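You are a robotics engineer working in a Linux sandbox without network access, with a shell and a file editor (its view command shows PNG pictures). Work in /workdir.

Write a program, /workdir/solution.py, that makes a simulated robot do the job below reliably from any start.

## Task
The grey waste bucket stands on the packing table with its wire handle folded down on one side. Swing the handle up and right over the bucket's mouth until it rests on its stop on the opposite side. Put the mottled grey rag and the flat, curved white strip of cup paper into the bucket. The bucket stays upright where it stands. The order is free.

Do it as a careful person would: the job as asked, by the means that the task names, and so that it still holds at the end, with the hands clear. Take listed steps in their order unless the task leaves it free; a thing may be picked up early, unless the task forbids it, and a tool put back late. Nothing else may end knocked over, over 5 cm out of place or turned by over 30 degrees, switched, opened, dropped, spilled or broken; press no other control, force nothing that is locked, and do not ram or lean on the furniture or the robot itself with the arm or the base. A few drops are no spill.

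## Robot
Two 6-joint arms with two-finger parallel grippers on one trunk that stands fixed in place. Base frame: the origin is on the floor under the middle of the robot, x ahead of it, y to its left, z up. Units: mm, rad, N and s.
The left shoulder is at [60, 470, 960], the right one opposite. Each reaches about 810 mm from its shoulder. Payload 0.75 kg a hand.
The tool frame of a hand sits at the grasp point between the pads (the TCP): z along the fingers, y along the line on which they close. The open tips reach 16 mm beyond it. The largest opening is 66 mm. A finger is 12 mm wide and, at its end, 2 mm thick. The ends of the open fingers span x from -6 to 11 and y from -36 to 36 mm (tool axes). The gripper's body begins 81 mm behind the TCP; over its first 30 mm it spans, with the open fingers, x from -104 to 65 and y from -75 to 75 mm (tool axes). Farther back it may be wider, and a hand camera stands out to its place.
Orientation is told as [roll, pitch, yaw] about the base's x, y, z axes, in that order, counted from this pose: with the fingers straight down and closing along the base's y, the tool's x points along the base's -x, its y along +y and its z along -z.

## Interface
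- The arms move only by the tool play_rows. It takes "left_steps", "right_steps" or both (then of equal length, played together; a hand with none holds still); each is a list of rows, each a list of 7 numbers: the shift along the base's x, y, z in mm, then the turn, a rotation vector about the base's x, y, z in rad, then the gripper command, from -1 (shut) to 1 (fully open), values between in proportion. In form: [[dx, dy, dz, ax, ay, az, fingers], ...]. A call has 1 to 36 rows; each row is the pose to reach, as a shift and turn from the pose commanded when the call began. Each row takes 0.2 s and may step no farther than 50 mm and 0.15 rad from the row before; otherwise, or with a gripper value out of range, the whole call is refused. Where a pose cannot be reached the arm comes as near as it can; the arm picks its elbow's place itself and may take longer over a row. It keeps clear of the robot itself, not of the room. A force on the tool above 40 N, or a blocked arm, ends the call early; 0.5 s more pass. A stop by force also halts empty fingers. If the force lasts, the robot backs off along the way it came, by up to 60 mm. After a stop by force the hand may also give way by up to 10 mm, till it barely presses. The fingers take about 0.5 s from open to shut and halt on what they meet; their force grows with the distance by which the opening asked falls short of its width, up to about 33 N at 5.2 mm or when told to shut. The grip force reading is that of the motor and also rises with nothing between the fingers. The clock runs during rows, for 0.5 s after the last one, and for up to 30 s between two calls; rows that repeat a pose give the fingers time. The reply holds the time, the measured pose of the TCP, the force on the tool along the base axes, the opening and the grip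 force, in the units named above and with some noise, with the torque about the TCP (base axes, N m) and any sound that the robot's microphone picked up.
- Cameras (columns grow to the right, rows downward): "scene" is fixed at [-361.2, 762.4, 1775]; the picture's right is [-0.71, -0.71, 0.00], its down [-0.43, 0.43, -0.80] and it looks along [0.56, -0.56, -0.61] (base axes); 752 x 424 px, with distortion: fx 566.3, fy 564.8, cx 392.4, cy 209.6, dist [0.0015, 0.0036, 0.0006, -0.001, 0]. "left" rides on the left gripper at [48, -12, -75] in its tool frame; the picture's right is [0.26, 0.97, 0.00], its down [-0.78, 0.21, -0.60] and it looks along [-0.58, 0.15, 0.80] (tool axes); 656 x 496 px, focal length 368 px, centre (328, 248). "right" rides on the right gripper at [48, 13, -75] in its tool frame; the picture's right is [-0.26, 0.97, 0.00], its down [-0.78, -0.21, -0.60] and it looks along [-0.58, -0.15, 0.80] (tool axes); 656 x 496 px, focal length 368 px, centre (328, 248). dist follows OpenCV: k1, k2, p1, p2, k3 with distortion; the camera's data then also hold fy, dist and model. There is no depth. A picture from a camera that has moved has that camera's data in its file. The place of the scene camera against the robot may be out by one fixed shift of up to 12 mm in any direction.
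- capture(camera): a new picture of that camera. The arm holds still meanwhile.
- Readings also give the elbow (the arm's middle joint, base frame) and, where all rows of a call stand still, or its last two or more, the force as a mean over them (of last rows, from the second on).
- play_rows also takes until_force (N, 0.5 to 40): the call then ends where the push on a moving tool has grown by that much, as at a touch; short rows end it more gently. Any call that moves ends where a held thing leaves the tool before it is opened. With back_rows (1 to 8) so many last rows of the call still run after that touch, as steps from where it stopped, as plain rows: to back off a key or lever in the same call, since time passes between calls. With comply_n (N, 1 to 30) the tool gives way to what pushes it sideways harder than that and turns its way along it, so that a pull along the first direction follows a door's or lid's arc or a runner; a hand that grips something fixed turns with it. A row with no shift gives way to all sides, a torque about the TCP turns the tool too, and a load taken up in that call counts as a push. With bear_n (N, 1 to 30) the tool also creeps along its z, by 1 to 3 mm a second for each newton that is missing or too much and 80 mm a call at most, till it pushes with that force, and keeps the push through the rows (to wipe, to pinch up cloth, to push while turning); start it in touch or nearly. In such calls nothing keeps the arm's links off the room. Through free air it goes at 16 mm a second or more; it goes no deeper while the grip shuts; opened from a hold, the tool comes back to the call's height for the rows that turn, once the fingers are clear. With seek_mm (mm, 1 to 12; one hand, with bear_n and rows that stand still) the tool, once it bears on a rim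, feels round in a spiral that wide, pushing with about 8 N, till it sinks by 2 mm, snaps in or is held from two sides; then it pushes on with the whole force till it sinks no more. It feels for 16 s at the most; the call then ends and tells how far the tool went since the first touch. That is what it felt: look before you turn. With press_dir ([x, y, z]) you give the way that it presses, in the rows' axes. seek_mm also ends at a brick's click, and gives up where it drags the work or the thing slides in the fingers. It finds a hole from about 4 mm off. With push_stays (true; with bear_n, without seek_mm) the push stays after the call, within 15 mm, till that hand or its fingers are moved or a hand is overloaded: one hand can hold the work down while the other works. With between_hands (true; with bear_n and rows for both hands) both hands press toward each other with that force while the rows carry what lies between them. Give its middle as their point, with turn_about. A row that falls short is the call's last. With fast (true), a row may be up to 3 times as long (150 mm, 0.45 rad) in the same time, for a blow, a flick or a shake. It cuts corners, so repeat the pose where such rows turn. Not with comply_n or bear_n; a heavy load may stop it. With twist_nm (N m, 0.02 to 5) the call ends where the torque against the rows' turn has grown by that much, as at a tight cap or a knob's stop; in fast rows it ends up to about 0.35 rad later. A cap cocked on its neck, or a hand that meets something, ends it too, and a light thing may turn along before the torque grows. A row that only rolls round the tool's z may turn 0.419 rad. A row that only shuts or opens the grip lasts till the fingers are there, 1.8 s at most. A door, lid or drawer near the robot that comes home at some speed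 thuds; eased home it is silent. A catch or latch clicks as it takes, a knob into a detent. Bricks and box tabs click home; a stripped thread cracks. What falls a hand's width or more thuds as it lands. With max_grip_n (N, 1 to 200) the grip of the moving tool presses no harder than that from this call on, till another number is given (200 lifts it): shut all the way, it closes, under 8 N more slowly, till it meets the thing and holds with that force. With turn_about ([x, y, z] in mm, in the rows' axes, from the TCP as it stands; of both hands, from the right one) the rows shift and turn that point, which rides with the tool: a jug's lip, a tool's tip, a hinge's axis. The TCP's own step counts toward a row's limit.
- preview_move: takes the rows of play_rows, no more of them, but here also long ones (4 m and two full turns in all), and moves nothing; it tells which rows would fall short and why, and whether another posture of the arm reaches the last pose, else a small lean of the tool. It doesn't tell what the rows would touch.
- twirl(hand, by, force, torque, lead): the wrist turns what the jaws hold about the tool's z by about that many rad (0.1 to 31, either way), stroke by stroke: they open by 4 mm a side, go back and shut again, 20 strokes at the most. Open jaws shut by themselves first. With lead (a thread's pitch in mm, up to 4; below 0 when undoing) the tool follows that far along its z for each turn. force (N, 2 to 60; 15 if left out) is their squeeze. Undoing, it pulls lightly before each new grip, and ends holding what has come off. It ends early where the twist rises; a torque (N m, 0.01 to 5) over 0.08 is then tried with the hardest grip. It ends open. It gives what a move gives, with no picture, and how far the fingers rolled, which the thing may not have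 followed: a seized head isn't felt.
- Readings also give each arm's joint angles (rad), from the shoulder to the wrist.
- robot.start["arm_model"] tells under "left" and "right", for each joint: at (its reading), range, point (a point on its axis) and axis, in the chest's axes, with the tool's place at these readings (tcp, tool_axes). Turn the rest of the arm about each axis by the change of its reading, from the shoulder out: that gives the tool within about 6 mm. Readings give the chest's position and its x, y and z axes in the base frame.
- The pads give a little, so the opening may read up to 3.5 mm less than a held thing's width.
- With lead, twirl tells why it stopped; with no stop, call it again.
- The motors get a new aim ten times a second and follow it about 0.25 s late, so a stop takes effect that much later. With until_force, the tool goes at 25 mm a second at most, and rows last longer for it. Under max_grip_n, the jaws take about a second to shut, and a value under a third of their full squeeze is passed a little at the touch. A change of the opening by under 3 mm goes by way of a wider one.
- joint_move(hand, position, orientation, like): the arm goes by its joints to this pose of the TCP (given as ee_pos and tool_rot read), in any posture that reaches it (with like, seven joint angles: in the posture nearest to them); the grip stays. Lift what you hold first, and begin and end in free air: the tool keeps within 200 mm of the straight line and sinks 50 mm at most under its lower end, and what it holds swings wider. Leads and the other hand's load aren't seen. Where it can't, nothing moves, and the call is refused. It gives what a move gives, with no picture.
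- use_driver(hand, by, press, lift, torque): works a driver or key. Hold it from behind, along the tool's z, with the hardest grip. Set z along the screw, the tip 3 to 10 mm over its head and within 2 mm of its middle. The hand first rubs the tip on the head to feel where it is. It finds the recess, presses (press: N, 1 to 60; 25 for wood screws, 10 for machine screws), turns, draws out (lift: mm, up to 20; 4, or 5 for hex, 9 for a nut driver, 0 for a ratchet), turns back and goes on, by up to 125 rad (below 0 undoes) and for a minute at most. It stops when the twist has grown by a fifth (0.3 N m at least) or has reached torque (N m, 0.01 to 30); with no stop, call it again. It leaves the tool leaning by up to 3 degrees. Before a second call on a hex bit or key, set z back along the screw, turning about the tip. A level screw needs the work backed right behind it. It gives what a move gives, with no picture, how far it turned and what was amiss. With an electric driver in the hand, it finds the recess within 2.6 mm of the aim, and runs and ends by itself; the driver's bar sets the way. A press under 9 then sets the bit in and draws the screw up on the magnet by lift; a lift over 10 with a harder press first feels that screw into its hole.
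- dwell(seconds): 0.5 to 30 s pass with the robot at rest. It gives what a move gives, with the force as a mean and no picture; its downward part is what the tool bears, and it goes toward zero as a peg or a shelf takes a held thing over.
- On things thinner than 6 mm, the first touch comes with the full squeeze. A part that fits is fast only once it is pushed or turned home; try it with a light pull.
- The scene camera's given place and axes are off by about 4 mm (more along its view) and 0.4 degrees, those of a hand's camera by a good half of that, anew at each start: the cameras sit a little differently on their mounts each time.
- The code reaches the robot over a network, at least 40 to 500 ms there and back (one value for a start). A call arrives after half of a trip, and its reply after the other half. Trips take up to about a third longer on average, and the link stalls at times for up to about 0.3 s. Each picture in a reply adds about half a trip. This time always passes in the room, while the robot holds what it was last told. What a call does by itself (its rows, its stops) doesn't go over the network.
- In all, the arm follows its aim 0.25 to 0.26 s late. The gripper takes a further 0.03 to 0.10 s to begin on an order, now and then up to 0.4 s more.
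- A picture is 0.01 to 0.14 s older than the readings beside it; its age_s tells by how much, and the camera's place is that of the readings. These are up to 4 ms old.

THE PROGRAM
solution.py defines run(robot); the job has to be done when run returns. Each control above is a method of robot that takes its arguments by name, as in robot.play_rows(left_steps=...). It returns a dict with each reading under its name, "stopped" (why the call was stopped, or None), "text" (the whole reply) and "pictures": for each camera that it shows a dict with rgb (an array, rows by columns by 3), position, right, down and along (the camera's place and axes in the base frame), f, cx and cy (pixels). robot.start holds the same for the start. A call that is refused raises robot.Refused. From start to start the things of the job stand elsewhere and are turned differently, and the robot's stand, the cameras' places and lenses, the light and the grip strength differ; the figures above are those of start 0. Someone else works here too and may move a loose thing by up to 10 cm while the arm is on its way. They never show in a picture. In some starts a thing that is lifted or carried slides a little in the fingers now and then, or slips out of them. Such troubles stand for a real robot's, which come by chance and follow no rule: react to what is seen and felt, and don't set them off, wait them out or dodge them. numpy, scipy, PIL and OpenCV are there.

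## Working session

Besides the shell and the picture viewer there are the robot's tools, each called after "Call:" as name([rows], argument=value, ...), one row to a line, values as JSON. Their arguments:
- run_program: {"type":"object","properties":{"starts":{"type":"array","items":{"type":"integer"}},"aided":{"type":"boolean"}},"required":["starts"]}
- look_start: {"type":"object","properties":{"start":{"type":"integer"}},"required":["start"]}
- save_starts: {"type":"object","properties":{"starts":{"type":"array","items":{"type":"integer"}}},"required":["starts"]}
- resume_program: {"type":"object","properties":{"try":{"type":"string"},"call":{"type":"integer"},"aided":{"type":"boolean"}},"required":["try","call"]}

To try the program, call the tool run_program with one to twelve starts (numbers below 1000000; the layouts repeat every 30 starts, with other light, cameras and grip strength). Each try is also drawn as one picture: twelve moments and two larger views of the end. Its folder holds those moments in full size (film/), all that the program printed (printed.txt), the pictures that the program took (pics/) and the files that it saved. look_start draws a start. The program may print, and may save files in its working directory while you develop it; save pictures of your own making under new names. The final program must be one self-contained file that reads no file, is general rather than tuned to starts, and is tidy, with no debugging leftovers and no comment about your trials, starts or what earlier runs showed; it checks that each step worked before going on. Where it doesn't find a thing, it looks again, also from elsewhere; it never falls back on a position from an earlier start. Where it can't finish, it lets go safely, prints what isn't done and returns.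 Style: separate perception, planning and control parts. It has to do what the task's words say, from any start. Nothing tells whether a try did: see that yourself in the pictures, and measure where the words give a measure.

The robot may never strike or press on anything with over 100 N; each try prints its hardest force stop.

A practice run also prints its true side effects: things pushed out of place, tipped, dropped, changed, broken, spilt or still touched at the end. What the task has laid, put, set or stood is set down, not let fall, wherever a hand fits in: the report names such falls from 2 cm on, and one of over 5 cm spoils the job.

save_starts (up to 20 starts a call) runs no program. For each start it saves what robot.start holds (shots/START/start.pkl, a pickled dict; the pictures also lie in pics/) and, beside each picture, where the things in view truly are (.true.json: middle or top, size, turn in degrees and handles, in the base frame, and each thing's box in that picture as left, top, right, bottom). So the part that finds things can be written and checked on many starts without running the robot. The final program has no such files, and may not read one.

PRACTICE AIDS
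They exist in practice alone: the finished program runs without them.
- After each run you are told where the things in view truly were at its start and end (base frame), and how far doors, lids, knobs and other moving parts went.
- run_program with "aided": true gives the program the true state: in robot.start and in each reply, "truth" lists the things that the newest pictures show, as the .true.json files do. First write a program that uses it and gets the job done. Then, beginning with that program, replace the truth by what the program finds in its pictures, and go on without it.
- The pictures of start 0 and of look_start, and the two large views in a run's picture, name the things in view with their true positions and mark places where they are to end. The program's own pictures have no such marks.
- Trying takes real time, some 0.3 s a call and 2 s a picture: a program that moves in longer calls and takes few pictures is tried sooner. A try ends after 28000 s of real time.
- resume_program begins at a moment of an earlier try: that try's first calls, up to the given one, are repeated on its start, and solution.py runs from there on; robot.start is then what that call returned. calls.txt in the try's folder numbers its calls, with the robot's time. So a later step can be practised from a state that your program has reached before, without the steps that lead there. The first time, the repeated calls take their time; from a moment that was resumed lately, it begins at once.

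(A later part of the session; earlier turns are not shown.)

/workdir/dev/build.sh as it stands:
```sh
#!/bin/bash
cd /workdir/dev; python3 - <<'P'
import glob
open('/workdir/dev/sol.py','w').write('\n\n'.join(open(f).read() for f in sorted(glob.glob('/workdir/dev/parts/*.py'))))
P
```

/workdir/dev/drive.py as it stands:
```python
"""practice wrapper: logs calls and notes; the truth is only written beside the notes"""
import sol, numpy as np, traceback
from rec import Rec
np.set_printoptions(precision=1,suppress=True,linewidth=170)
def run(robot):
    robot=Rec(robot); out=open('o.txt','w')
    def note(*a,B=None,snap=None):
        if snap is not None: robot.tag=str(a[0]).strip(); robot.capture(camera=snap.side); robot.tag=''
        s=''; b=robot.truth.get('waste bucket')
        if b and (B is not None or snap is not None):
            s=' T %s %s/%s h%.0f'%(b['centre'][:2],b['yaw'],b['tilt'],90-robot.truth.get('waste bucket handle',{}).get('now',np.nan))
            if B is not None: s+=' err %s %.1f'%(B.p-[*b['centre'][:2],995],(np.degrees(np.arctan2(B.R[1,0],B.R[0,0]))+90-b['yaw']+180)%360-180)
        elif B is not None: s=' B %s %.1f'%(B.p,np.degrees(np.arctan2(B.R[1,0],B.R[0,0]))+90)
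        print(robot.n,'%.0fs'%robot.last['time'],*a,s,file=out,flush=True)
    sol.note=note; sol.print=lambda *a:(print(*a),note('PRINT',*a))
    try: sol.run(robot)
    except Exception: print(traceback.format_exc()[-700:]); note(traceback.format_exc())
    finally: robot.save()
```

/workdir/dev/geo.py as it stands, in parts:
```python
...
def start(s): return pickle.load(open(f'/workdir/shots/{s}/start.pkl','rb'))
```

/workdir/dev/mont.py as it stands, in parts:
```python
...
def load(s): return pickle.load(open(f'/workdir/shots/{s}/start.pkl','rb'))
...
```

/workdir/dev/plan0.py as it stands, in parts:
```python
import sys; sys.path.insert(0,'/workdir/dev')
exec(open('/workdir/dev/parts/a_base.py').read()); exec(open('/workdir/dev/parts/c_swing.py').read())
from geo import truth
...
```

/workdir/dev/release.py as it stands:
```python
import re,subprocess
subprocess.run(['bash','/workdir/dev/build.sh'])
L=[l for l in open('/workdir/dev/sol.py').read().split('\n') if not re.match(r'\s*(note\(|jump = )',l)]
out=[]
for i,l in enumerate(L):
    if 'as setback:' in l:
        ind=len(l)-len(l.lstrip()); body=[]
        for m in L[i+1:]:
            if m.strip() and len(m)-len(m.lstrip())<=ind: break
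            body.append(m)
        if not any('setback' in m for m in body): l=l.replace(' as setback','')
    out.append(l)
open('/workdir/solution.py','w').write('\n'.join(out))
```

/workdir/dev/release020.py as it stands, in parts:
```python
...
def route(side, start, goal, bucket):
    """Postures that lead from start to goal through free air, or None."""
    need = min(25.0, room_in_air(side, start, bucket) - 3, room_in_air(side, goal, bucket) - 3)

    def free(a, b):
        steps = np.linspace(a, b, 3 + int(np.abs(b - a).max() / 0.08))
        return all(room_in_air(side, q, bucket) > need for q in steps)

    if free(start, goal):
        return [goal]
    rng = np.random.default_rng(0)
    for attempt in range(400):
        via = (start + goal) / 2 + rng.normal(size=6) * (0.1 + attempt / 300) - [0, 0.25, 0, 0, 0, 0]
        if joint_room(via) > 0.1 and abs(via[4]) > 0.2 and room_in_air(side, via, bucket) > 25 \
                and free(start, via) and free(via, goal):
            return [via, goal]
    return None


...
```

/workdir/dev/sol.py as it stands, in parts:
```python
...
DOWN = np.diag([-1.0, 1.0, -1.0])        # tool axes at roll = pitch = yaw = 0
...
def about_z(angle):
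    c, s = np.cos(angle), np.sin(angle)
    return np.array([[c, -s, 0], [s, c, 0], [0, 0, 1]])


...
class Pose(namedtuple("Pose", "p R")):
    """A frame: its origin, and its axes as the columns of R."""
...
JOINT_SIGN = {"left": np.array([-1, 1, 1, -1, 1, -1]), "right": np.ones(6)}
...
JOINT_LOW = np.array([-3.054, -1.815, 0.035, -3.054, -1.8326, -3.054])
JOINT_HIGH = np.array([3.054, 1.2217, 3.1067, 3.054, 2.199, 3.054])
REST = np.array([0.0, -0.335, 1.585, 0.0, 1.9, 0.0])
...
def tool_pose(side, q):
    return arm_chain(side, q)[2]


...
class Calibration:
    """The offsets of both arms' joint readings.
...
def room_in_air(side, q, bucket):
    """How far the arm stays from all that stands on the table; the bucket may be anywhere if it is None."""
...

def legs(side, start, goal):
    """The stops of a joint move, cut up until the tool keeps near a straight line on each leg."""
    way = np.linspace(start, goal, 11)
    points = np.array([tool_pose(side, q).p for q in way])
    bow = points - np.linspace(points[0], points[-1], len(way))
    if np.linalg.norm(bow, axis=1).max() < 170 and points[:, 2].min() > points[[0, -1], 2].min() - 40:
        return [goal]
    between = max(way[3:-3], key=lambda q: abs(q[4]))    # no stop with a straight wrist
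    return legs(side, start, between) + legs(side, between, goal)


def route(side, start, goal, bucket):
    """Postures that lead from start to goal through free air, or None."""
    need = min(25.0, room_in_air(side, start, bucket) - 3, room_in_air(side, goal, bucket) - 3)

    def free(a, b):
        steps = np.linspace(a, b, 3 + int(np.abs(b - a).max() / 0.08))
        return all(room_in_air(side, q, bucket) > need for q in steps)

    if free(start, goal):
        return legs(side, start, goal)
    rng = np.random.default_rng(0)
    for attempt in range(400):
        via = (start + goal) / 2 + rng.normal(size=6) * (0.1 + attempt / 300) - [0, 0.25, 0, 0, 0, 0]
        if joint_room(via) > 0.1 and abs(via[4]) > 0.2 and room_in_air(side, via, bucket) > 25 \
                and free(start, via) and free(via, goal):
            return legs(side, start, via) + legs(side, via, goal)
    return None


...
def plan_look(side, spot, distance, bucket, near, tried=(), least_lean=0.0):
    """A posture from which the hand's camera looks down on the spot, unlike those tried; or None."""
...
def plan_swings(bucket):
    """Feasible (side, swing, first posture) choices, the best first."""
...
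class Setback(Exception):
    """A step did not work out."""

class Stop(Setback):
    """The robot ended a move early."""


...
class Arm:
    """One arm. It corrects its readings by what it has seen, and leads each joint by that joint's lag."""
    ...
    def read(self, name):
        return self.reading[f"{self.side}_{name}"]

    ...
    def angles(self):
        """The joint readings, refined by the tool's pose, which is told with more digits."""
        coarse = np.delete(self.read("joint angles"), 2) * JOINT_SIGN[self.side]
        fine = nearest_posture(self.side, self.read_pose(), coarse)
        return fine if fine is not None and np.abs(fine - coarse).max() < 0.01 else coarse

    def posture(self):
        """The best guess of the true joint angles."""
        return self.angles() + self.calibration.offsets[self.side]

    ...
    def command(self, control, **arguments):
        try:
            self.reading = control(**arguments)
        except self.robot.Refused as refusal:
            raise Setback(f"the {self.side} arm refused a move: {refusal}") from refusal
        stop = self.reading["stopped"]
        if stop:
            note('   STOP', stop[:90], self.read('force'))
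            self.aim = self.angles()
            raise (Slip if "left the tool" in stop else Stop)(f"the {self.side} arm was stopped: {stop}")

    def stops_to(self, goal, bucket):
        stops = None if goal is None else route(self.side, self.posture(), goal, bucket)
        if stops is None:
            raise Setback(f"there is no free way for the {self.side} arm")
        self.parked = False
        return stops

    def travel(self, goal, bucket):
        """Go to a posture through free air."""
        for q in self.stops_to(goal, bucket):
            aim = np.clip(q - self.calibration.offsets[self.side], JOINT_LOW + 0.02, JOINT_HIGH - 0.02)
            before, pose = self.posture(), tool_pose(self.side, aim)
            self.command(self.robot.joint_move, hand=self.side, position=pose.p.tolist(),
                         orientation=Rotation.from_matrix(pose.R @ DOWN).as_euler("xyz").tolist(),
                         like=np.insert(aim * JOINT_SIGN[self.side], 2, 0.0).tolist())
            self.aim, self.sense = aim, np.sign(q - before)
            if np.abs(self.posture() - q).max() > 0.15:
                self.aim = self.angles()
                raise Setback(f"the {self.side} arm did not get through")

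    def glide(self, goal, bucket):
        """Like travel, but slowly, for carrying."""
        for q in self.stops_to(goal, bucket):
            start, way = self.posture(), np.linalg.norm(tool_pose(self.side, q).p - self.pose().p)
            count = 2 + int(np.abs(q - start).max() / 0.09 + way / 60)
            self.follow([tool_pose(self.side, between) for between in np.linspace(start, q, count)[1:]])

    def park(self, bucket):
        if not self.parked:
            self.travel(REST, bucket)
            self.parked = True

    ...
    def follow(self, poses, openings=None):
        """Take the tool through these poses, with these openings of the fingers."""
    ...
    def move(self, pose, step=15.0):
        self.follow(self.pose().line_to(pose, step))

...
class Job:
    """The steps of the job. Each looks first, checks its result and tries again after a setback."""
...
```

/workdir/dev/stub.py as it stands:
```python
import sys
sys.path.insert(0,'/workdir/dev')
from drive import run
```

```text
truly, at the end (base frame, mm): waste bucket handle middle [501.0, 183.0, 988.0], turned to -93.0 degrees (shut 93.0, open -93.0); cotton rag middle [490.0, 98.0, 769.0], its own corners [[492.0, 150.0, 755.0], [463.0, 43.0, 756.0], [528.0, 118.0, 755.0], [507.0, 148.0, 792.0]], 35% lying open; waste bucket middle [449.0, 61.0, 883.0], turned -23.0 degrees; paper cup blank middle [440.0, 75.0, 771.0], its own corners [[505.0, 52.0, 778.0], [427.0, 143.0, 771.0], [376.0, 127.0, 758.0], [482.0, 3.0, 772.0]], 96% lying open; top cup middle [430.0, -370.0, 876.0], turned -90.0 degrees; top cup middle [425.0, -280.0, 876.0], turned -23.0 degrees; counted cup stack middle [430.0, -370.0, 823.0], turned -90.0 degrees; top cup middle [530.0, -365.0, 876.0], turned 111.0 degrees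; counted cup stack middle [425.0, -280.0, 823.0], turned -23.0 degrees; top cup middle [525.0, -270.0, 876.0], turned 178.0 degrees; cup scale tare button middle [414.0, 415.0, 769.0], slid to -0.0 (shut 0.0, open 2.0); counted cup stack middle [530.0, -365.0, 823.0], turned 111.0 degrees; top cup middle [435.0, -190.0, 876.0], turned 44.0 degrees; sealer timer dial middle [414.0, 314.0, 771.0], turned to 105.0 degrees (shut 0.0, open 245.0); sealer arm middle [585.0, 300.0, 880.0], turned to 24.0 degrees (shut 24.0, open 0.0); counted cup stack middle [525.0, -270.0, 823.0], turned 178.0 degrees
truly, parts that move: waste bucket handle turns from 93 (shut) to -93 (open) degrees: 93 at the start, -93 to 93 on the way, -93 at the end; cup scale tare button slides from 0 (shut) to 2 (open) mm: -0 at the start, -0 to -0 on the way, -0 at the end; sealer timer dial turns from 0 (shut) to 245 (open) degrees: 105 at the start, 105 to 105 on the way, 105 at the end; sealer arm turns from 24 (shut) to 0 (open) degrees: 24 at the start, 24 to 24 on the way, 24 at the end; hand wheel turns from 0 (shut) to 360 (open) degrees: 0 at the start, 0 to 0 on the way, 0 at the end
Done: swing the handle over.
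Done: put the rag into the bucket.
Done: put the paper strip into the bucket.
Done: take the hands away.

start 319: the program ran to its end; ended at 209 s after 108 calls; force stops 0; side effects: none; picture: runs/021_start319/film.png
truly, at the start (base frame, mm): waste bucket handle middle [604.0, 22.0, 988.0], turned to 93.0 degrees (shut 93.0, open -93.0); cotton rag middle [260.0, -220.0, 753.0], its own corners [[179.0, -169.0, 751.0], [207.0, -307.0, 751.0], [338.0, -268.0, 756.0], [311.0, -134.0, 752.0]], 93% lying open; waste bucket middle [477.0, 59.0, 883.0], turned 74.0 degrees; paper cup blank middle [280.0, 300.0, 750.0], its own corners [[217.0, 335.0, 750.0], [284.0, 228.0, 750.0], [339.0, 238.0, 750.0], [250.0, 380.0, 750.0]], 100% lying open; top cup middle [430.0, -370.0, 876.0], turned -90.0 degrees; top cup middle [425.0, -280.0, 876.0], turned -23.0 degrees; counted cup stack middle [430.0, -370.0, 823.0], turned -90.0 degrees; top cup middle [530.0, -365.0, 876.0], turned 111.0 degrees; counted cup stack middle [425.0, -280.0, 823.0], turned -23.0 degrees; top cup middle [525.0, -270.0, 876.0], turned 178.0 degrees; cup scale tare button middle [414.0, 415.0, 769.0], slid to -0.0 (shut 0.0, open 2.0); counted cup stack middle [530.0, -365.0, 823.0], turned 111.0 degrees; top cup middle [435.0, -190.0, 876.0], turned 44.0 degrees; sealer timer dial middle [414.0, 314.0, 771.0], turned to 105.0 degrees (shut 0.0, open 245.0); sealer arm middle [585.0, 300.0, 880.0], turned to 24.0 degrees (shut 24.0, open 0.0); counted cup stack middle [525.0, -270.0, 823.0], turned 178.0 degrees
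truly, at the end (base frame, mm): waste bucket handle middle [349.0, 101.0, 988.0], turned to -93.0 degrees (shut 93.0, open -93.0); cotton rag middle [501.0, 90.0, 764.0], its own corners [[482.0, 153.0, 755.0], [472.0, 24.0, 759.0], [555.0, 111.0, 755.0], [507.0, 156.0, 761.0]], 45% lying open; waste bucket middle [476.0, 61.0, 883.0], turned 72.0 degrees; paper cup blank middle [467.0, 48.0, 775.0], its own corners [[402.0, 63.0, 755.0], [499.0, -10.0, 755.0], [542.0, 11.0, 782.0], [411.0, 110.0, 782.0]], 88% lying open; top cup middle [430.0, -370.0, 876.0], turned -90.0 degrees; top cup middle [425.0, -280.0, 876.0], turned -23.0 degrees; counted cup stack middle [430.0, -370.0, 823.0], turned -90.0 degrees; top cup middle [530.0, -365.0, 876.0], turned 111.0 degrees; counted cup stack middle [425.0, -280.0, 823.0], turned -23.0 degrees; cup scale tare button middle [414.0, 415.0, 769.0], slid to -0.0 (shut 0.0, open 2.0); top cup middle [525.0, -270.0, 876.0], turned 178.0 degrees; counted cup stack middle [530.0, -365.0, 823.0], turned 111.0 degrees; top cup middle [435.0, -190.0, 876.0], turned 44.0 degrees; sealer arm middle [585.0, 300.0, 880.0], turned to 24.0 degrees (shut 24.0, open 0.0); sealer timer dial middle [414.0, 314.0, 771.0], turned to 105.0 degrees (shut 0.0, open 245.0); cup scale middle [500.0, 470.0, 759.0], turned -90.0 degrees
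truly, parts that move: waste bucket handle turns from 93 (shut) to -93 (open) degrees: 93 at the start, -93 to 93 on the way, -93 at the end; cup scale tare button slides from 0 (shut) to 2 (open) mm: -0 at the start, -0 to -0 on the way, -0 at the end; sealer timer dial turns from 0 (shut) to 245 (open) degrees: 105 at the start, 105 to 105 on the way, 105 at the end; sealer arm turns from 24 (shut) to 0 (open) degrees: 24 at the start, 24 to 24 on the way, 24 at the end; hand wheel turns from 0 (shut) to 360 (open) degrees: 0 at the start, 0 to 0 on the way, 0 at the end
Handle: the right arm refused a move: it found no way there; nothing moved.
Done: swing the handle over.
Done: put the rag into the bucket.
Done: put the paper strip into the bucket.
Done: take the hands away.
```

```bash
cd /workdir/dev; head -24 ../runs/021_start310/calls.txt | tr '\n' ';'; echo; ls ../runs/021_start310/pics | grep png | head -14 | tr '\n' ' '; echo; cat > t41.py <<'P'
import json,glob,numpy as np,sol
from sol import *
sol.note=lambda *a,**k:None
np.set_printoptions(precision=2,suppress=True,linewidth=170)
for name,x,y,yaw in (('310 bad',508,86,-2),('314 bad',484,25,0),('315 bad',498,80,-2),('316 ok',462,-6,5),('317 ok',442,139,-1),('319 once',477,59,74),('311',456,88,83),('339 ok',448,64,81)):
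    B=Pose(np.array([x,y,995.]),about_z(np.radians(yaw-90)))
    side,sw,q1=plan_swings(B)[0]; print(name,side,q1,'hinge',sw.hinge,np.degrees([*sw.along,sw.lift.slant,sw.land.slant]))
    tried=[];near=REST
    for k in range(2):
        q0=plan_look(side,B.p,440,B,near,tried); tried.append(q0); near=q0
    for q0 in tried:
        r=route(side,q0,q1,B); print('   from',q0,*r[:-1])
P
python3 t41.py
```

```text
1 2.5 s joint_move;2 2.6 s capture;3 8.7 s joint_move;4 8.8 s capture;5 13.1 s joint_move;6 15.9 s joint_move;7 16.0 s capture;8 19.3 s joint_move;9 19.5 s capture;10 23.9 s joint_move;11 25.9 s joint_move;12 27.1 s play_rows;13 29.7 s joint_move;14 29.8 s capture;15 33.9 s play_rows;16 34.7 s joint_move;17 34.8 s capture;18 38.8 s play_rows;19 39.6 s joint_move;20 39.7 s capture;21 43.6 s play_rows;22 44.5 s joint_move;23 44.6 s capture;24 48.8 s play_rows;
000_left.png 000_right.png 000_scene.png 002_left.png 005_left.png 009_right.png 011_right.png 019_left.png 024_left.png 028_left.png 033_left.png 038_left.png 043_left.png 047_right.png 
310 bad left [-1.36  0.65  0.91 -1.97 -1.48 -0.18] hinge -1 [40. 52. 32. 44.]
   from [-0.56  0.21  0.66 -0.45  1.29 -2.36] [-1.12  0.52  0.83 -1.51 -0.65 -0.83]
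   from [-0.87  0.23  0.62  0.5   1.33  2.83] [-1.21  0.52  0.82 -1.23 -0.63  0.72]
314 bad left [-1.41  0.7   0.86 -1.9  -1.29 -0.23] hinge -1 [40. 52. 48. 44.]
   from [-0.77  0.26  0.59 -0.14  1.21 -2.73] [-1.22  0.57  0.78 -1.37 -0.54 -0.98]
   from [-1.05  0.3   0.55  0.73  1.44  2.51] [-1.16  0.42  0.64 -0.06  0.62  1.69]
315 bad left [-1.38  0.67  0.87 -1.97 -1.5  -0.17] hinge -1 [40. 52. 32. 44.]
   from [-0.58  0.19  0.69 -0.46  1.28 -2.36] [-1.14  0.52  0.82 -1.51 -0.67 -0.83]
   from [-0.89  0.21  0.65  0.5   1.32  2.82] [-1.23  0.53  0.81 -1.23 -0.65  0.73]
316 ok right [ 1.01 -0.29  2.18 -1.3   0.48 -0.3 ] hinge -1 [52. 40. 28. 56.]
   from [0.81 0.25 0.6  0.14 1.21 2.73]
   from [ 1.09  0.3   0.56 -0.73  1.44 -2.51]
317 ok left [-1.43  0.53  1.15  1.24  1.52  2.74] hinge -1 [52. 52. 44. 52.]
   from [-0.66  0.16  0.6  -0.14  1.44 -2.74]
   from [-0.91  0.04  0.82  0.51  1.4   2.82]
319 once right [ 0.34  0.61  0.95 -2.01 -1.27 -0.03] hinge -1 [40. 52. 24. 60.]
   from [0.77 0.18 0.86 0.5  0.99 2.25] [ 0.47  0.48  0.92 -1.26 -0.59  0.65]
   from [ 1.05  0.21  0.82 -0.55  1.04 -2.7 ]
311 right [ 0.4   0.72  0.78 -2.01 -1.25 -0.01] hinge -1 [40. 52. 32. 52.]
   from [0.82 0.23 0.78 0.49 1.01 2.27] [ 0.53  0.57  0.78 -1.26 -0.57  0.67]
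   from [ 1.1   0.26  0.74 -0.54  1.06 -2.72] [ 0.61  0.58  0.77 -1.57 -0.55 -0.82]
339 ok right [ 0.36  0.71  0.77 -2.02 -1.39 -0.  ] hinge -1 [40. 52. 24. 52.]
   from [0.9  0.26 0.67 0.14 1.06 2.72] [ 0.52  0.58  0.74 -1.37 -0.66  0.81]
   from [0.66 0.27 0.72 0.9  1.43 1.6 ] [0.57 0.4  0.74 0.03 0.58 1.12]
```

```bash
cd /workdir/dev; python3 - <<'P'
import pickle,numpy as np,glob
np.set_printoptions(precision=2,suppress=True,linewidth=170)
f=sorted(glob.glob('/workdir/shots/*/start.pkl'))[0]
s=pickle.load(open(f,'rb')); m=s['arm_model']
for j in m['left']['joints'] if isinstance(m['left'],dict) and 'joints' in m['left'] else [m['left']]: print(j)
from sol import *
print()
for d in sorted(glob.glob('/workdir/runs/01[469]_start*')):
    log=pickle.load(open(d+'/log.pkl','rb'))
    for a,b in zip(log,log[1:]):
        if b['call']!='joint_move' or b['n']>14: continue
        side=b['args']['hand']
        g=lambda r:np.delete(r[side+'_joint angles'],2)*JOINT_SIGN[side]
        q0=g(a['last']); q1=np.delete(b['args']['like'],2)*JOINT_SIGN[side]
        if q0[4]*q1[4]<0: print(d[-8:],side[0],q0,q1,'err %.2f'%np.abs(g(b['last'])-q1).max(),'t %.1f'%(b['rep']['time']-a['last']['time']))
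P
```

```text
{'at': [-0.00157, -0.33563, 0.0, 1.58528, 0.00087, 1.90031, -0.00419], 'range': [[-3.05433, 3.05433], [-1.81514, 1.22173], [0.0, 0.0], [0.03491, 3.10669], [-3.05433, 3.05433], [-1.8326, 2.19911], [-3.05433, 3.05433]], 'point': [[60.0, 470.0, -48.0], [60.0, 470.0, 0.0], [60.0, 470.0, 0.0], [17.4, 469.9, 302.9], [207.2, 470.2, 366.0], [302.1, 470.4, 397.6], [301.2, 470.3, 292.8]], 'axis': [[0.0, 0.0, -1.0], [-0.0016, 1.0, 0.0], [0.0, 0.0, 0.0], [-0.0016, 1.0, 0.0], [-0.9489, -0.0016, -0.3157], [-0.0014, 1.0, -0.0008], [0.0084, 0.0008, 1.0]], 'slides': [False, False, False, False, False, False, False], 'tcp': [300.5, 470.2, 197.8], 'tool_axes': [[-1.0, 0.0019, 0.0076], [0.0019, 1.0, -0.0008], [-0.0076, -0.0008, -1.0]]}

start121 l [-0.   -0.31  1.59 -0.07  1.89  0.04] [-1.35  0.74  0.76 -2.01 -1.53 -0.16] err 0.02 t 4.6
start124 r [0.64 0.3  0.69 0.91 1.39 1.63] [ 0.35  0.58  1.   -2.04 -1.46  0.05] err 0.01 t 7.2
start125 l [-0.   -0.31  1.59 -0.01  1.85  0.04] [-1.49  0.73  0.79 -1.94 -1.57 -0.17] err 0.01 t 4.7
start126 l [-0.   -0.31  1.59 -0.    1.9   0.04] [-1.61  0.57  1.09 -1.88 -1.38 -0.33] err 0.02 t 4.9
start127 r [0.67 0.26 0.76 0.89 1.45 1.59] [ 0.34  0.73  0.75 -2.01 -1.42 -0.03] err 0.01 t 6.7
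start129 r [0.67 0.27 0.75 0.89 1.36 1.57] [ 0.37  0.68  0.83 -2.05 -1.45 -0.03] err 0.01 t 7.0
start124 r [0.64 0.3  0.69 0.91 1.39 1.63] [ 0.34  0.59  0.98 -2.04 -1.46  0.06] err 0.01 t 7.1
start131 r [ 1.09  0.27  0.76 -0.53  1.09 -2.66] [ 0.4   0.64  0.96 -1.95 -1.03 -0.06] err 0.01 t 6.0
start134 l [-0.   -0.31  1.59 -0.05  1.82 -0.05] [-1.42  0.72  0.83 -1.95 -1.42 -0.29] err 0.02 t 4.5
start139 r [ 1.06  0.23  0.81 -0.57  1.05 -2.73] [ 0.36  0.62  0.95 -2.06 -1.27 -0.05] err 0.01 t 5.8
_start51 r [ 1.13  0.17  0.81 -0.5   1.14 -2.73] [ 0.34  0.63  0.91 -1.96 -1.45 -0.09] err 0.01 t 7.3
_start52 r [ 1.13  0.3   0.61 -0.52  1.27 -2.79] [ 0.37  0.71  0.78 -2.01 -1.45 -0.  ] err 0.01 t 7.3
_start53 l [-0.   -0.32  1.59 -0.03  1.87  0.06] [-1.5   0.72  0.83 -1.93 -1.4  -0.19] err 0.01 t 4.4
_start56 l [-0.   -0.3   1.59  0.03  1.86 -0.01] [-1.33  0.81  0.69 -1.9  -1.33 -0.16] err 0.01 t 4.5
_start57 l [ 0.   -0.31  1.59 -0.02  1.92  0.03] [-1.39  0.62  1.   -1.93 -1.48 -0.31] err 0.01 t 4.8
_start58 r [ 1.14  0.22  0.75 -0.51  1.15 -2.75] [ 0.35  0.68  0.84 -1.99 -1.49 -0.05] err 0.01 t 6.8
```

```bash
cd /workdir/dev; cat > exp7.py <<'P'
import sol, numpy as np
from sol import *
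np.set_printoptions(precision=2,suppress=True,linewidth=170)
def run(robot):
    sol.note=lambda *a,**k:None
    side='left'; arm=Arm(robot,side,Calibration())
    B=Pose(np.array([508,86,995.]),about_z(np.radians(-92)))
    def go(q,tag):
        pose=tool_pose(side,q); t=arm.reading['time']; q0=arm.angles()
        room=min(room_in_air(side,x,B) for x in np.linspace(q0,q,15))
        try:
            arm.reading=robot.joint_move(hand=side,position=pose.p.tolist(),orientation=Rotation.from_matrix(pose.R@DOWN).as_euler('xyz').tolist(),like=np.insert(q*JOINT_SIGN[side],2,0.).tolist())
            print(tag,'ok t%.1f err %.2f dq %.2f room %.0f'%(arm.reading['time']-t,np.abs(arm.angles()-q).max(),np.abs(q-q0).max(),room),pose.p.round()); return True
        except robot.Refused as e:
            print(tag,'REFUSED room %.0f'%room,pose.p.round()); return False
    goal=np.array([-1.36,0.65,0.91,-1.97,-1.48,-0.18])
    at=lambda s,a=REST:a+s*(goal-a)
    go(at(.7),'rest>.7')
    for s in (1,.95,.9,.85,.8,.9,.95,1): go(at(s),'>%.2f'%s)
    go(REST,'>rest'); go(goal,'rest>goal'); go(at(.7),'goal>.7'); go(REST,'>rest')
    for look in (np.array([-0.56,0.21,0.66,-0.45,1.29,-2.36]),np.array([-0.87,0.23,0.62,0.5,1.33,2.83])):
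        for s in (1,.7,.55,.3):
            go(look,'>look'); go(at(s,look),'look>%.2f'%s)
        go(REST,'>rest')
P
sed 's/from drive/from exp7/' stub.py > ../solution.py
```

```text
(no output)
```

Call:
run_program(starts=[310], aided=true)

```text
start 310: the program ran to its end; ended at 57 s after 31 calls; force stops 0; side effects: none; picture: runs/022_start310/film.png
truly, at the start (base frame, mm): waste bucket handle middle [503.0, -47.0, 988.0], turned to 93.0 degrees (shut 93.0, open -93.0); cotton rag middle [260.0, -220.0, 753.0], its own corners [[179.0, -169.0, 751.0], [207.0, -307.0, 751.0], [338.0, -268.0, 756.0], [311.0, -134.0, 752.0]], 93% lying open; waste bucket middle [508.0, 86.0, 883.0], turned -2.0 degrees; paper cup blank middle [280.0, 300.0, 750.0], its own corners [[217.0, 335.0, 750.0], [284.0, 228.0, 750.0], [339.0, 238.0, 750.0], [250.0, 380.0, 750.0]], 100% lying open; top cup middle [430.0, -370.0, 876.0], turned -90.0 degrees; top cup middle [425.0, -280.0, 876.0], turned -23.0 degrees; counted cup stack middle [430.0, -370.0, 823.0], turned -90.0 degrees; top cup middle [530.0, -365.0, 876.0], turned 111.0 degrees; counted cup stack middle [425.0, -280.0, 823.0], turned -23.0 degrees; top cup middle [525.0, -270.0, 876.0], turned 178.0 degrees; cup scale tare button middle [414.0, 415.0, 769.0], slid to -0.0 (shut 0.0, open 2.0); counted cup stack middle [530.0, -365.0, 823.0], turned 111.0 degrees; top cup middle [435.0, -190.0, 876.0], turned 44.0 degrees; sealer timer dial middle [414.0, 314.0, 771.0], turned to 105.0 degrees (shut 0.0, open 245.0); sealer arm middle [585.0, 300.0, 880.0], turned to 24.0 degrees (shut 24.0, open 0.0); counted cup stack middle [525.0, -270.0, 823.0], turned 178.0 degrees
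truly, at the end (base frame, mm): waste bucket handle middle [503.0, -47.0, 988.0], turned to 93.0 degrees (shut 93.0, open -93.0); cotton rag middle [260.0, -220.0, 753.0], its own corners [[179.0, -169.0, 751.0], [207.0, -307.0, 751.0], [338.0, -268.0, 756.0], [311.0, -134.0, 752.0]], 93% lying open; waste bucket middle [508.0, 86.0, 883.0], turned -2.0 degrees; paper cup blank middle [280.0, 300.0, 750.0], its own corners [[217.0, 335.0, 750.0], [284.0, 228.0, 750.0], [339.0, 238.0, 750.0], [250.0, 380.0, 750.0]], 100% lying open; top cup middle [430.0, -370.0, 876.0], turned -90.0 degrees; top cup middle [425.0, -280.0, 876.0], turned -23.0 degrees; counted cup stack middle [430.0, -370.0, 823.0], turned -90.0 degrees; top cup middle [530.0, -365.0, 876.0], turned 111.0 degrees; counted cup stack middle [425.0, -280.0, 823.0], turned -23.0 degrees; cup scale tare button middle [414.0, 415.0, 769.0], slid to -0.0 (shut 0.0, open 2.0); top cup middle [525.0, -270.0, 876.0], turned 178.0 degrees; counted cup stack middle [530.0, -365.0, 823.0], turned 111.0 degrees; top cup middle [435.0, -190.0, 876.0], turned 44.0 degrees; sealer arm middle [585.0, 300.0, 880.0], turned to 24.0 degrees (shut 24.0, open 0.0); sealer timer dial middle [414.0, 314.0, 771.0], turned to 105.0 degrees (shut 0.0, open 245.0); cup scale middle [500.0, 470.0, 759.0], turned -90.0 degrees
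truly, parts that move: waste bucket handle turns from 93 (shut) to -93 (open) degrees: 93 at the start, 93 to 93 on the way, 93 at the end; cup scale tare button slides from 0 (shut) to 2 (open) mm: -0 at the start, -0 to -0 on the way, -0 at the end; sealer timer dial turns from 0 (shut) to 245 (open) degrees: 105 at the start, 105 to 105 on the way, 105 at the end; sealer arm turns from 24 (shut) to 0 (open) degrees: 24 at the start, 24 to 24 on the way, 24 at the end
rest>.7 REFUSED room 134 [ 500.    4. 1287.]
>1.00 ok t5.3 err 0.02 dq 3.38 room 36 [ 354.  -28. 1089.]
>0.95 ok t1.0 err 0.05 dq 0.16 room 32 [ 395.  -29. 1126.]
>0.90 ok t1.0 err 0.05 dq 0.17 room 38 [ 429.  -27. 1164.]
>0.85 ok t1.0 err 0.05 dq 0.18 room 48 [ 456.  -22. 1201.]
>0.80 ok t1.0 err 0.05 dq 0.17 room 77 [ 477.  -15. 1235.]
>0.90 ok t1.2 err 0.02 dq 0.33 room 77 [ 429.  -27. 1164.]
>0.95 ok t1.0 err 0.02 dq 0.18 room 54 [ 395.  -29. 1126.]
>1.00 ok t1.0 err 0.02 dq 0.18 room 36 [ 354.  -28. 1089.]
>rest ok t4.5 err 0.02 dq 3.37 room 34 [ 301.  470. 1158.]
rest>goal ok t4.6 err 0.02 dq 3.37 room 36 [ 354.  -28. 1089.]
goal>.7 ok t1.9 err 0.05 dq 1.00 room 34 [ 500.    4. 1287.]
>rest ok t3.5 err 0.02 dq 2.37 room 132 [ 301.  470. 1158.]
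>look ok t2.5 err 0.01 dq 2.36 room 141 [ 443.  131. 1338.]
look>1.00 ok t3.9 err 0.01 dq 2.78 room 36 [ 354.  -28. 1089.]
>look ok t3.8 err 0.03 dq 2.77 room 35 [ 443.  131. 1338.]
look>0.70 REFUSED room 157 [ 451.  -60. 1297.]
>look ok t0.9 err 0.03 dq 0.03 room 238 [ 443.  131. 1338.]
look>0.55 REFUSED room 187 [ 449.  -53. 1372.]
>look ok t1.0 err 0.03 dq 0.03 room 239 [ 443.  131. 1338.]
look>0.30 REFUSED room 207 [ 432.  -13. 1402.]
>rest ok t2.6 err 0.02 dq 2.36 room 147 [ 301.  470. 1158.]
>look ok t2.8 err 0.01 dq 2.84 room 141 [ 454.  147. 1340.]
look>1.00 ok t4.0 err 0.02 dq 3.00 room 36 [ 354.  -28. 1089.]
>look ok t3.9 err 0.03 dq 3.01 room 34 [ 454.  147. 1340.]
look>0.70 REFUSED room 172 [ 390.  -93. 1331.]
>look ok t0.9 err 0.03 dq 0.03 room 235 [ 454.  147. 1340.]
look>0.55 REFUSED room 188 [ 360. -104. 1389.]
>look ok t0.9 err 0.03 dq 0.03 room 236 [ 454.  147. 1340.]
look>0.30 REFUSED room 216 [ 368.  -70. 1373.]
>rest ok t3.0 err 0.03 dq 2.82 room 147 [ 301.  470. 1158.]
```

```bash
cd /workdir/dev; python3 - <<'P'
import re
f='parts/c_swing.py'; s=open(f).read()
a=s.index('def legs('); b=s.index('def route(')
s=s[:a]+s[b:]
s=s.replace("return legs(side, start, goal)","return [goal]").replace("return legs(side, start, via) + legs(side, via, goal)","return [via, goal]")
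open(f,'w').write(s)
P
python3 release.py; diff release020.py ../solution.py && echo same; cat > exp8.py <<'P'
import sol, numpy as np
from sol import *
np.set_printoptions(precision=2,suppress=True,linewidth=170)
def run(robot):
    sol.note=lambda *a,**k:None
    cal=Calibration(); B=Pose(np.array([508,86,995.]),about_z(np.radians(-92)))
    for side,goal,starts in (('left',[-1.29,0.6,0.94,-1.87,-1.31,-0.17],[REST,[-0.56,0.21,0.66,-0.45,1.29,-2.36],[-0.87,0.23,0.62,0.5,1.33,2.83]]),
                             ('right',[0.36,0.55,0.77,-2.02,-1.39,0],[REST,[0.9,0.26,0.67,0.14,1.06,2.72],[0.66,0.27,0.72,0.9,1.43,1.6],[1.1,0.26,0.74,-0.54,1.06,-2.72]])):
        arm=Arm(robot,side,cal); goal=np.array(goal)
        for q in map(np.array,starts):
            arm.travel(q,B)
            for tag,g in (('there',goal),('back',q)):
                t=arm.reading['time']
                try: arm.glide(g,B); r='ok'
                except Setback as e: r=str(e)[:60]
                print(side,tag,r,'t%.1f'%(arm.reading['time']-t),arm.posture()-g)
        arm.travel(REST,B)
P
sed 's/from drive/from exp8/' stub.py > ../solution.py
```

```text
same
```

Call:
run_program(starts=[310], aided=true)

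```text
start 310: the program ran to its end; ended at 171 s after 33 calls; force stops 0; side effects: none; picture: runs/023_start310/film.png
truly, at the start (base frame, mm): waste bucket handle middle [503.0, -47.0, 988.0], turned to 93.0 degrees (shut 93.0, open -93.0); cotton rag middle [260.0, -220.0, 753.0], its own corners [[179.0, -169.0, 751.0], [207.0, -307.0, 751.0], [338.0, -268.0, 756.0], [311.0, -134.0, 752.0]], 93% lying open; waste bucket middle [508.0, 86.0, 883.0], turned -2.0 degrees; paper cup blank middle [280.0, 300.0, 750.0], its own corners [[217.0, 335.0, 750.0], [284.0, 228.0, 750.0], [339.0, 238.0, 750.0], [250.0, 380.0, 750.0]], 100% lying open; top cup middle [430.0, -370.0, 876.0], turned -90.0 degrees; top cup middle [425.0, -280.0, 876.0], turned -23.0 degrees; counted cup stack middle [430.0, -370.0, 823.0], turned -90.0 degrees; top cup middle [530.0, -365.0, 876.0], turned 111.0 degrees; counted cup stack middle [425.0, -280.0, 823.0], turned -23.0 degrees; top cup middle [525.0, -270.0, 876.0], turned 178.0 degrees; cup scale tare button middle [414.0, 415.0, 769.0], slid to -0.0 (shut 0.0, open 2.0); counted cup stack middle [530.0, -365.0, 823.0], turned 111.0 degrees; top cup middle [435.0, -190.0, 876.0], turned 44.0 degrees; sealer timer dial middle [414.0, 314.0, 771.0], turned to 105.0 degrees (shut 0.0, open 245.0); sealer arm middle [585.0, 300.0, 880.0], turned to 24.0 degrees (shut 24.0, open 0.0); counted cup stack middle [525.0, -270.0, 823.0], turned 178.0 degrees
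truly, at the end (base frame, mm): waste bucket handle middle [503.0, -47.0, 988.0], turned to 93.0 degrees (shut 93.0, open -93.0); cotton rag middle [260.0, -220.0, 753.0], its own corners [[179.0, -169.0, 751.0], [207.0, -307.0, 751.0], [338.0, -268.0, 756.0], [311.0, -134.0, 752.0]], 93% lying open; waste bucket middle [508.0, 86.0, 883.0], turned -2.0 degrees; paper cup blank middle [280.0, 300.0, 750.0], its own corners [[217.0, 335.0, 750.0], [284.0, 228.0, 750.0], [339.0, 238.0, 750.0], [250.0, 380.0, 750.0]], 100% lying open; top cup middle [430.0, -370.0, 876.0], turned -90.0 degrees; top cup middle [425.0, -280.0, 876.0], turned -23.0 degrees; counted cup stack middle [430.0, -370.0, 823.0], turned -90.0 degrees; top cup middle [530.0, -365.0, 876.0], turned 111.0 degrees; counted cup stack middle [425.0, -280.0, 823.0], turned -23.0 degrees; top cup middle [525.0, -270.0, 876.0], turned 178.0 degrees; counted cup stack middle [530.0, -365.0, 823.0], turned 111.0 degrees; cup scale tare button middle [414.0, 415.0, 769.0], slid to -0.0 (shut 0.0, open 2.0); top cup middle [435.0, -190.0, 876.0], turned 44.0 degrees; sealer timer dial middle [414.0, 314.0, 771.0], turned to 105.0 degrees (shut 0.0, open 245.0); sealer arm middle [585.0, 300.0, 880.0], turned to 24.0 degrees (shut 24.0, open 0.0); counted cup stack middle [525.0, -270.0, 823.0], turned 178.0 degrees
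truly, parts that move: waste bucket handle turns from 93 (shut) to -93 (open) degrees: 93 at the start, 93 to 93 on the way, 93 at the end; cup scale tare button slides from 0 (shut) to 2 (open) mm: -0 at the start, -0 to -0 on the way, -0 at the end; sealer timer dial turns from 0 (shut) to 245 (open) degrees: 105 at the start, 105 to 105 on the way, 105 at the end; sealer arm turns from 24 (shut) to 0 (open) degrees: 24 at the start, 24 to 24 on the way, 24 at the end; oil pump handle slides from 0 (shut) to 35 (open) mm: -0 at the start, -0 to -0 on the way, -0 at the end
left there ok t10.3 [-0.    0.01  0.01 -0.   -0.01 -0.  ]
left back ok t10.3 [ 0.   -0.02 -0.   -0.   -0.    0.  ]
left there ok t7.4 [-0.   -0.01  0.02 -0.   -0.   -0.02]
left back ok t7.6 [ 0.    0.02 -0.05 -0.    0.01  0.01]
left there ok t13.7 [-0.    0.   -0.01  0.   -0.01  0.01]
left back ok t13.8 [ 0.01 -0.02  0.   -0.01  0.   -0.  ]
right there ok t10.0 [ 0.    0.    0.02 -0.    0.01 -0.01]
right back ok t10.1 [-0.   -0.01 -0.01  0.   -0.01  0.01]
right there ok t13.6 [-0.    0.01 -0.01 -0.01 -0.    0.02]
right back ok t13.8 [ 0.   -0.01 -0.01 -0.    0.   -0.01]
right there ok t11.4 [-0.    0.    0.    0.01  0.   -0.01]
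right back ok t10.6 [ 0.01  0.   -0.02 -0.02 -0.    0.01]
right there ok t7.4 [ 0.    0.03 -0.   -0.    0.01 -0.01]
right back ok t7.6 [-0.    0.   -0.02  0.   -0.01  0.01]
```

```bash
cd /workdir/dev; python3 - <<'P'
def sub(f,a,b):
    s=open(f).read(); assert s.count(a)==1,(f,a); open(f,'w').write(s.replace(a,b))
f='parts/d_arm.py'
sub(f,'''class Stop(Setback):
''','''class Refusal(Setback):
    """The robot did not begin a move."""


class Stop(Setback):
''')
sub(f,'''raise Setback(f"the {self.side} arm refused a move''','''raise Refusal(f"the {self.side} arm refused a move''')
s=open(f).read()
a=s.index('    def travel('); b=s.index('    def park(')
s=s[:a]+'''    def by_joints(self, q):
        aim = np.clip(q - self.calibration.offsets[self.side], JOINT_LOW + 0.02, JOINT_HIGH - 0.02)
        before, pose = self.posture(), tool_pose(self.side, aim)
        self.command(self.robot.joint_move, hand=self.side, position=pose.p.tolist(),
                     orientation=Rotation.from_matrix(pose.R @ DOWN).as_euler("xyz").tolist(),
                     like=np.insert(aim * JOINT_SIGN[self.side], 2, 0.0).tolist())
        self.aim, self.sense = aim, np.sign(q - before)

    def by_rows(self, q):
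        start, way = self.posture(), np.linalg.norm(tool_pose(self.side, q).p - self.pose().p)
        count = 2 + int(np.abs(q - start).max() / 0.09 + way / 60)
        self.follow([tool_pose(self.side, between) for between in np.linspace(start, q, count)[1:]])

    def travel(self, goal, bucket):
        """Go to a posture through free air."""
        for q in self.stops_to(goal, bucket):
            try:
                self.by_joints(q)
            except Refusal:
                note('   refused, by rows')
                self.by_rows(q)
            if np.abs(self.posture() - q).max() > 0.15:
                self.aim = self.angles()
                raise Setback(f"the {self.side} arm did not get through")

    def glide(self, goal, bucket):
        """Like travel, but slowly, for carrying."""
        for q in self.stops_to(goal, bucket):
            self.by_rows(q)

'''+s[b:]
open(f,'w').write(s)
P
bash build.sh; cat > exp9.py <<'P'
"""handle only, logged"""
import sol, drive
def run(robot):
    sol.Job.put_away=lambda self,thing:None
    drive.run(robot)
P
sed 's/from drive/from exp9/' stub.py > ../solution.py
```

```text
(no output)
```

Call:
run_program(starts=[311], aided=true)

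```text
start 311: the program ran to its end; ended at 184 s after 129 calls; force stops 0; side effects: none; picture: runs/024_start311/film.png
truly, at the start (base frame, mm): waste bucket handle middle [588.0, 72.0, 988.0], turned to 93.0 degrees (shut 93.0, open -93.0); cotton rag middle [260.0, -220.0, 753.0], its own corners [[179.0, -169.0, 751.0], [207.0, -307.0, 751.0], [338.0, -268.0, 756.0], [311.0, -134.0, 752.0]], 93% lying open; waste bucket middle [456.0, 88.0, 883.0], turned 83.0 degrees; paper cup blank middle [280.0, 300.0, 750.0], its own corners [[217.0, 335.0, 750.0], [284.0, 228.0, 750.0], [339.0, 238.0, 750.0], [250.0, 380.0, 750.0]], 100% lying open; top cup middle [430.0, -370.0, 876.0], turned -90.0 degrees; top cup middle [425.0, -280.0, 876.0], turned -23.0 degrees; counted cup stack middle [430.0, -370.0, 823.0], turned -90.0 degrees; top cup middle [530.0, -365.0, 876.0], turned 111.0 degrees; counted cup stack middle [425.0, -280.0, 823.0], turned -23.0 degrees; top cup middle [525.0, -270.0, 876.0], turned 178.0 degrees; cup scale tare button middle [414.0, 415.0, 769.0], slid to -0.0 (shut 0.0, open 2.0); counted cup stack middle [530.0, -365.0, 823.0], turned 111.0 degrees; top cup middle [435.0, -190.0, 876.0], turned 44.0 degrees; sealer timer dial middle [414.0, 314.0, 771.0], turned to 105.0 degrees (shut 0.0, open 245.0); sealer arm middle [585.0, 300.0, 880.0], turned to 24.0 degrees (shut 24.0, open 0.0); counted cup stack middle [525.0, -270.0, 823.0], turned 178.0 degrees
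truly, at the end (base frame, mm): waste bucket handle middle [322.0, 103.0, 988.0], turned to -93.0 degrees (shut 93.0, open -93.0); cotton rag middle [260.0, -220.0, 753.0], its own corners [[179.0, -169.0, 751.0], [207.0, -307.0, 751.0], [338.0, -268.0, 756.0], [311.0, -134.0, 752.0]], 93% lying open; waste bucket middle [454.0, 88.0, 883.0], turned 84.0 degrees; paper cup blank middle [280.0, 300.0, 750.0], its own corners [[217.0, 335.0, 750.0], [284.0, 228.0, 750.0], [339.0, 238.0, 750.0], [250.0, 380.0, 750.0]], 100% lying open; top cup middle [430.0, -370.0, 876.0], turned -90.0 degrees; top cup middle [425.0, -280.0, 876.0], turned -23.0 degrees; counted cup stack middle [430.0, -370.0, 823.0], turned -90.0 degrees; top cup middle [530.0, -365.0, 876.0], turned 111.0 degrees; counted cup stack middle [425.0, -280.0, 823.0], turned -23.0 degrees; cup scale tare button middle [414.0, 415.0, 769.0], slid to -0.0 (shut 0.0, open 2.0); top cup middle [525.0, -270.0, 876.0], turned 178.0 degrees; counted cup stack middle [530.0, -365.0, 823.0], turned 111.0 degrees; top cup middle [435.0, -190.0, 876.0], turned 44.0 degrees; sealer arm middle [585.0, 300.0, 880.0], turned to 24.0 degrees (shut 24.0, open 0.0); sealer timer dial middle [414.0, 314.0, 771.0], turned to 105.0 degrees (shut 0.0, open 245.0); cup scale middle [500.0, 470.0, 759.0], turned -90.0 degrees
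truly, parts that move: waste bucket handle turns from 93 (shut) to -93 (open) degrees: 93 at the start, -93 to 93 on the way, -93 at the end; cup scale tare button slides from 0 (shut) to 2 (open) mm: -0 at the start, -0 to -0 on the way, -0 at the end; sealer timer dial turns from 0 (shut) to 245 (open) degrees: 105 at the start, 105 to 105 on the way, 105 at the end; sealer arm turns from 24 (shut) to 0 (open) degrees: 24 at the start, 24 to 24 on the way, 24 at the end; hand wheel turns from 0 (shut) to 360 (open) degrees: 0 at the start, 0 to 0 on the way, 0 at the end
Handle: the wire slipped off the finger.
Handle: the wire slipped off the finger.
Handle: the wire slipped off the finger.
Handle: the wire slipped off the finger.
Done: swing the handle over.
Done: put the rag into the bucket.
Done: put the paper strip into the bucket.
Done: take the hands away.
```

```bash
cd /workdir/runs; head -62 024_start311/o.txt | cut -c1-150
```

```text
2 2s    search 0.85 
2 2s    inner 120/154 1.2 
2 2s    cal True [ 0 -7 -5 40  1 27] [0 0 0 0 0 0] 
2 2s over left [460.3  95.1 993.8]  T [456.0, 88.0] 83.0/0 h-3 err [4.3 7.1 0. ] 7.0
2 2s    spout 0.41 
4 8s    search 0.85 
4 8s    inner 137/155 0.4 
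4 8s    cal True [  0  -4 -10  -6  21  68] [0 0 0 0 0 0] 
4 8s over left [454.   88.8 994.2]  T [456.0, 88.0] 83.0/0 h-3 err [-2.   0.8  0. ] 3.5
4 8s    spout 0.76 
7 15s    search 0.72 
7 15s    inner 118/141 0.6 
7 15s    cal True [ -2   0 -12  -6  19  68] [ 17  -1  -6  -1 -38 -54] 
7 15s over right [454.9  85.9 997.3]  T [456.0, 88.0] 83.0/0 h-3 err [-1.1 -2.1  0. ] 0.8
7 15s    spout 0.01 
9 21s    search 0.69 
9 21s    inner 123/147 0.7 
9 21s    cal True [ -1   0 -12  -6  18  68] [ 22   0  -6 -15 -45 -41] 
9 21s over right [455.3  85.5 996.7]  T [456.0, 88.0] 83.0/0 h-3 err [-0.7 -2.5  0. ] 0.8
9 21s    spout 0.63 
9 21s swing right -1 [40. 52. 32. 52.] 
11 27s    cal True [  4   0 -12  -5  19  68] [ 21  -3   8 -11 -61 -44] 
11 27s sight 0.86 jump [10.7  5.3  2.3]  T [456.0, 88.0] 83.0/0 h-3 err [ 2.4 -0.1 -0.3] 0.9
11 27s    handle -3: 0.86 
13 29s    cal True [  4   0 -12  -5  19  68] [ 20  -2   8  -9 -62 -45] 
13 29s sight 0.85 jump [-1.2  0.6  0.2]  T [456.0, 88.0] 83.0/0 h-3 err [1.4 0.3 0.2] 0.8
16 33s    cal True [  5   0 -12  -5  19  68] [ 20  -2   8  -8 -62 -45] 
16 33s sight 0.82 jump [-0.8  0.  -0. ]  T [456.0, 88.0] 83.0/0 h-3 err [0.6 0.3 0.2] 1.0
18 34s    cal True [  5   0 -12  -5  19  68] [ 20  -2   8  -8 -62 -46] 
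18 34s sight 0.83 jump [ 0.7 -0.5 -0.1]  T [456.0, 88.0] 83.0/0 h-3 err [ 1.4 -0.2  0.1] 0.8
27 44s sight 0.84 jump [ 1.  -0.2  0.1]  T [456.0, 88.0] 83.0/0 h-3 err [ 2.5 -0.4  0.2] 0.6
27 44s    handle -3: 0.40 
27 44s PRINT Handle: the wire slipped off the finger. 
31 50s    search 0.66 
31 50s    inner 110/136 0.9 
31 50s    cal True [  6   0 -12  -5  19  68] [ 21  -3   9  -9 -64 -46] 
31 50s over right [453.8  87.4 995.9]  T [456.0, 88.0] 83.0/0 h-3 err [-2.2 -0.6  0. ] 0.6
31 50s    spout 0.70 
31 50s swing right -1 [40. 52. 40. 52.] 
33 55s    cal True [  6   0 -11  -5  19  67] [ 21  -4  10  -8 -65 -47] 
33 55s sight 0.82 jump [ 2.5 -0.6 -0.6]  T [456.0, 88.0] 83.0/0 h-3 err [-0.3 -1.5 -0.4] 2.4
33 55s    handle -3: 0.97 
35 58s    cal True [  6   0 -11  -5  19  67] [ 20  -4  10  -7 -65 -48] 
35 58s sight 0.84 jump [-0.2  0.6  0.5]  T [456.0, 88.0] 83.0/0 h-3 err [-0.5 -1.   0.2] 2.8
38 61s    cal True [  6   0 -11  -5  19  67] [ 20  -3  10  -7 -65 -48] 
38 61s sight 0.82 jump [-0.6  0.5  1.1]  T [456.0, 88.0] 83.0/0 h-3 err [-1.  -0.5  1.1] 2.9
40 63s    cal True [  6   0 -11  -5  19  67] [ 20  -3  10  -7 -65 -48] 
40 63s sight 0.84 jump [ 0.3 -0.2 -1. ]  T [456.0, 88.0] 83.0/0 h-3 err [-0.7 -0.6  0.1] 2.9
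49 72s sight 0.84 jump [ 1.3 -0.7  0.1]  T [456.0, 88.0] 83.0/0 h-3 err [ 0.6 -1.3  0.2] 2.8
49 72s    handle -3: 0.45 
49 72s PRINT Handle: the wire slipped off the finger. 
53 78s    search 0.65 
53 78s    inner 107/125 0.9 
53 78s    cal True [  6   0 -11  -5  19  67] [ 20  -4  11  -7 -65 -47] 
53 78s over right [454.7  89.7 994.8]  T [456.0, 88.0] 83.0/0 h-3 err [-1.3  1.7  0. ] 2.8
53 78s    spout 0.63 
53 78s swing right -1 [40. 52. 40. 52.] 
55 83s    cal True [  5   0 -12  -5  19  68] [ 20  -5  12  -7 -65 -48] 
55 83s sight 0.83 jump [ 1.1 -3.1 -0. ]  T [456.0, 88.0] 83.0/0 h-3 err [-0.4 -1.5  0.1] 3.1
55 83s    handle -3: 0.92 
57 86s    cal True [  6   0 -11  -5  19  68] [ 20  -5  12  -7 -66 -48] 
57 86s sight 0.84 jump [0.  0.1 0.1]  T [456.0, 88.0] 83.0/0 h-3 err [-0.4 -1.4  0.3] 3.2
```

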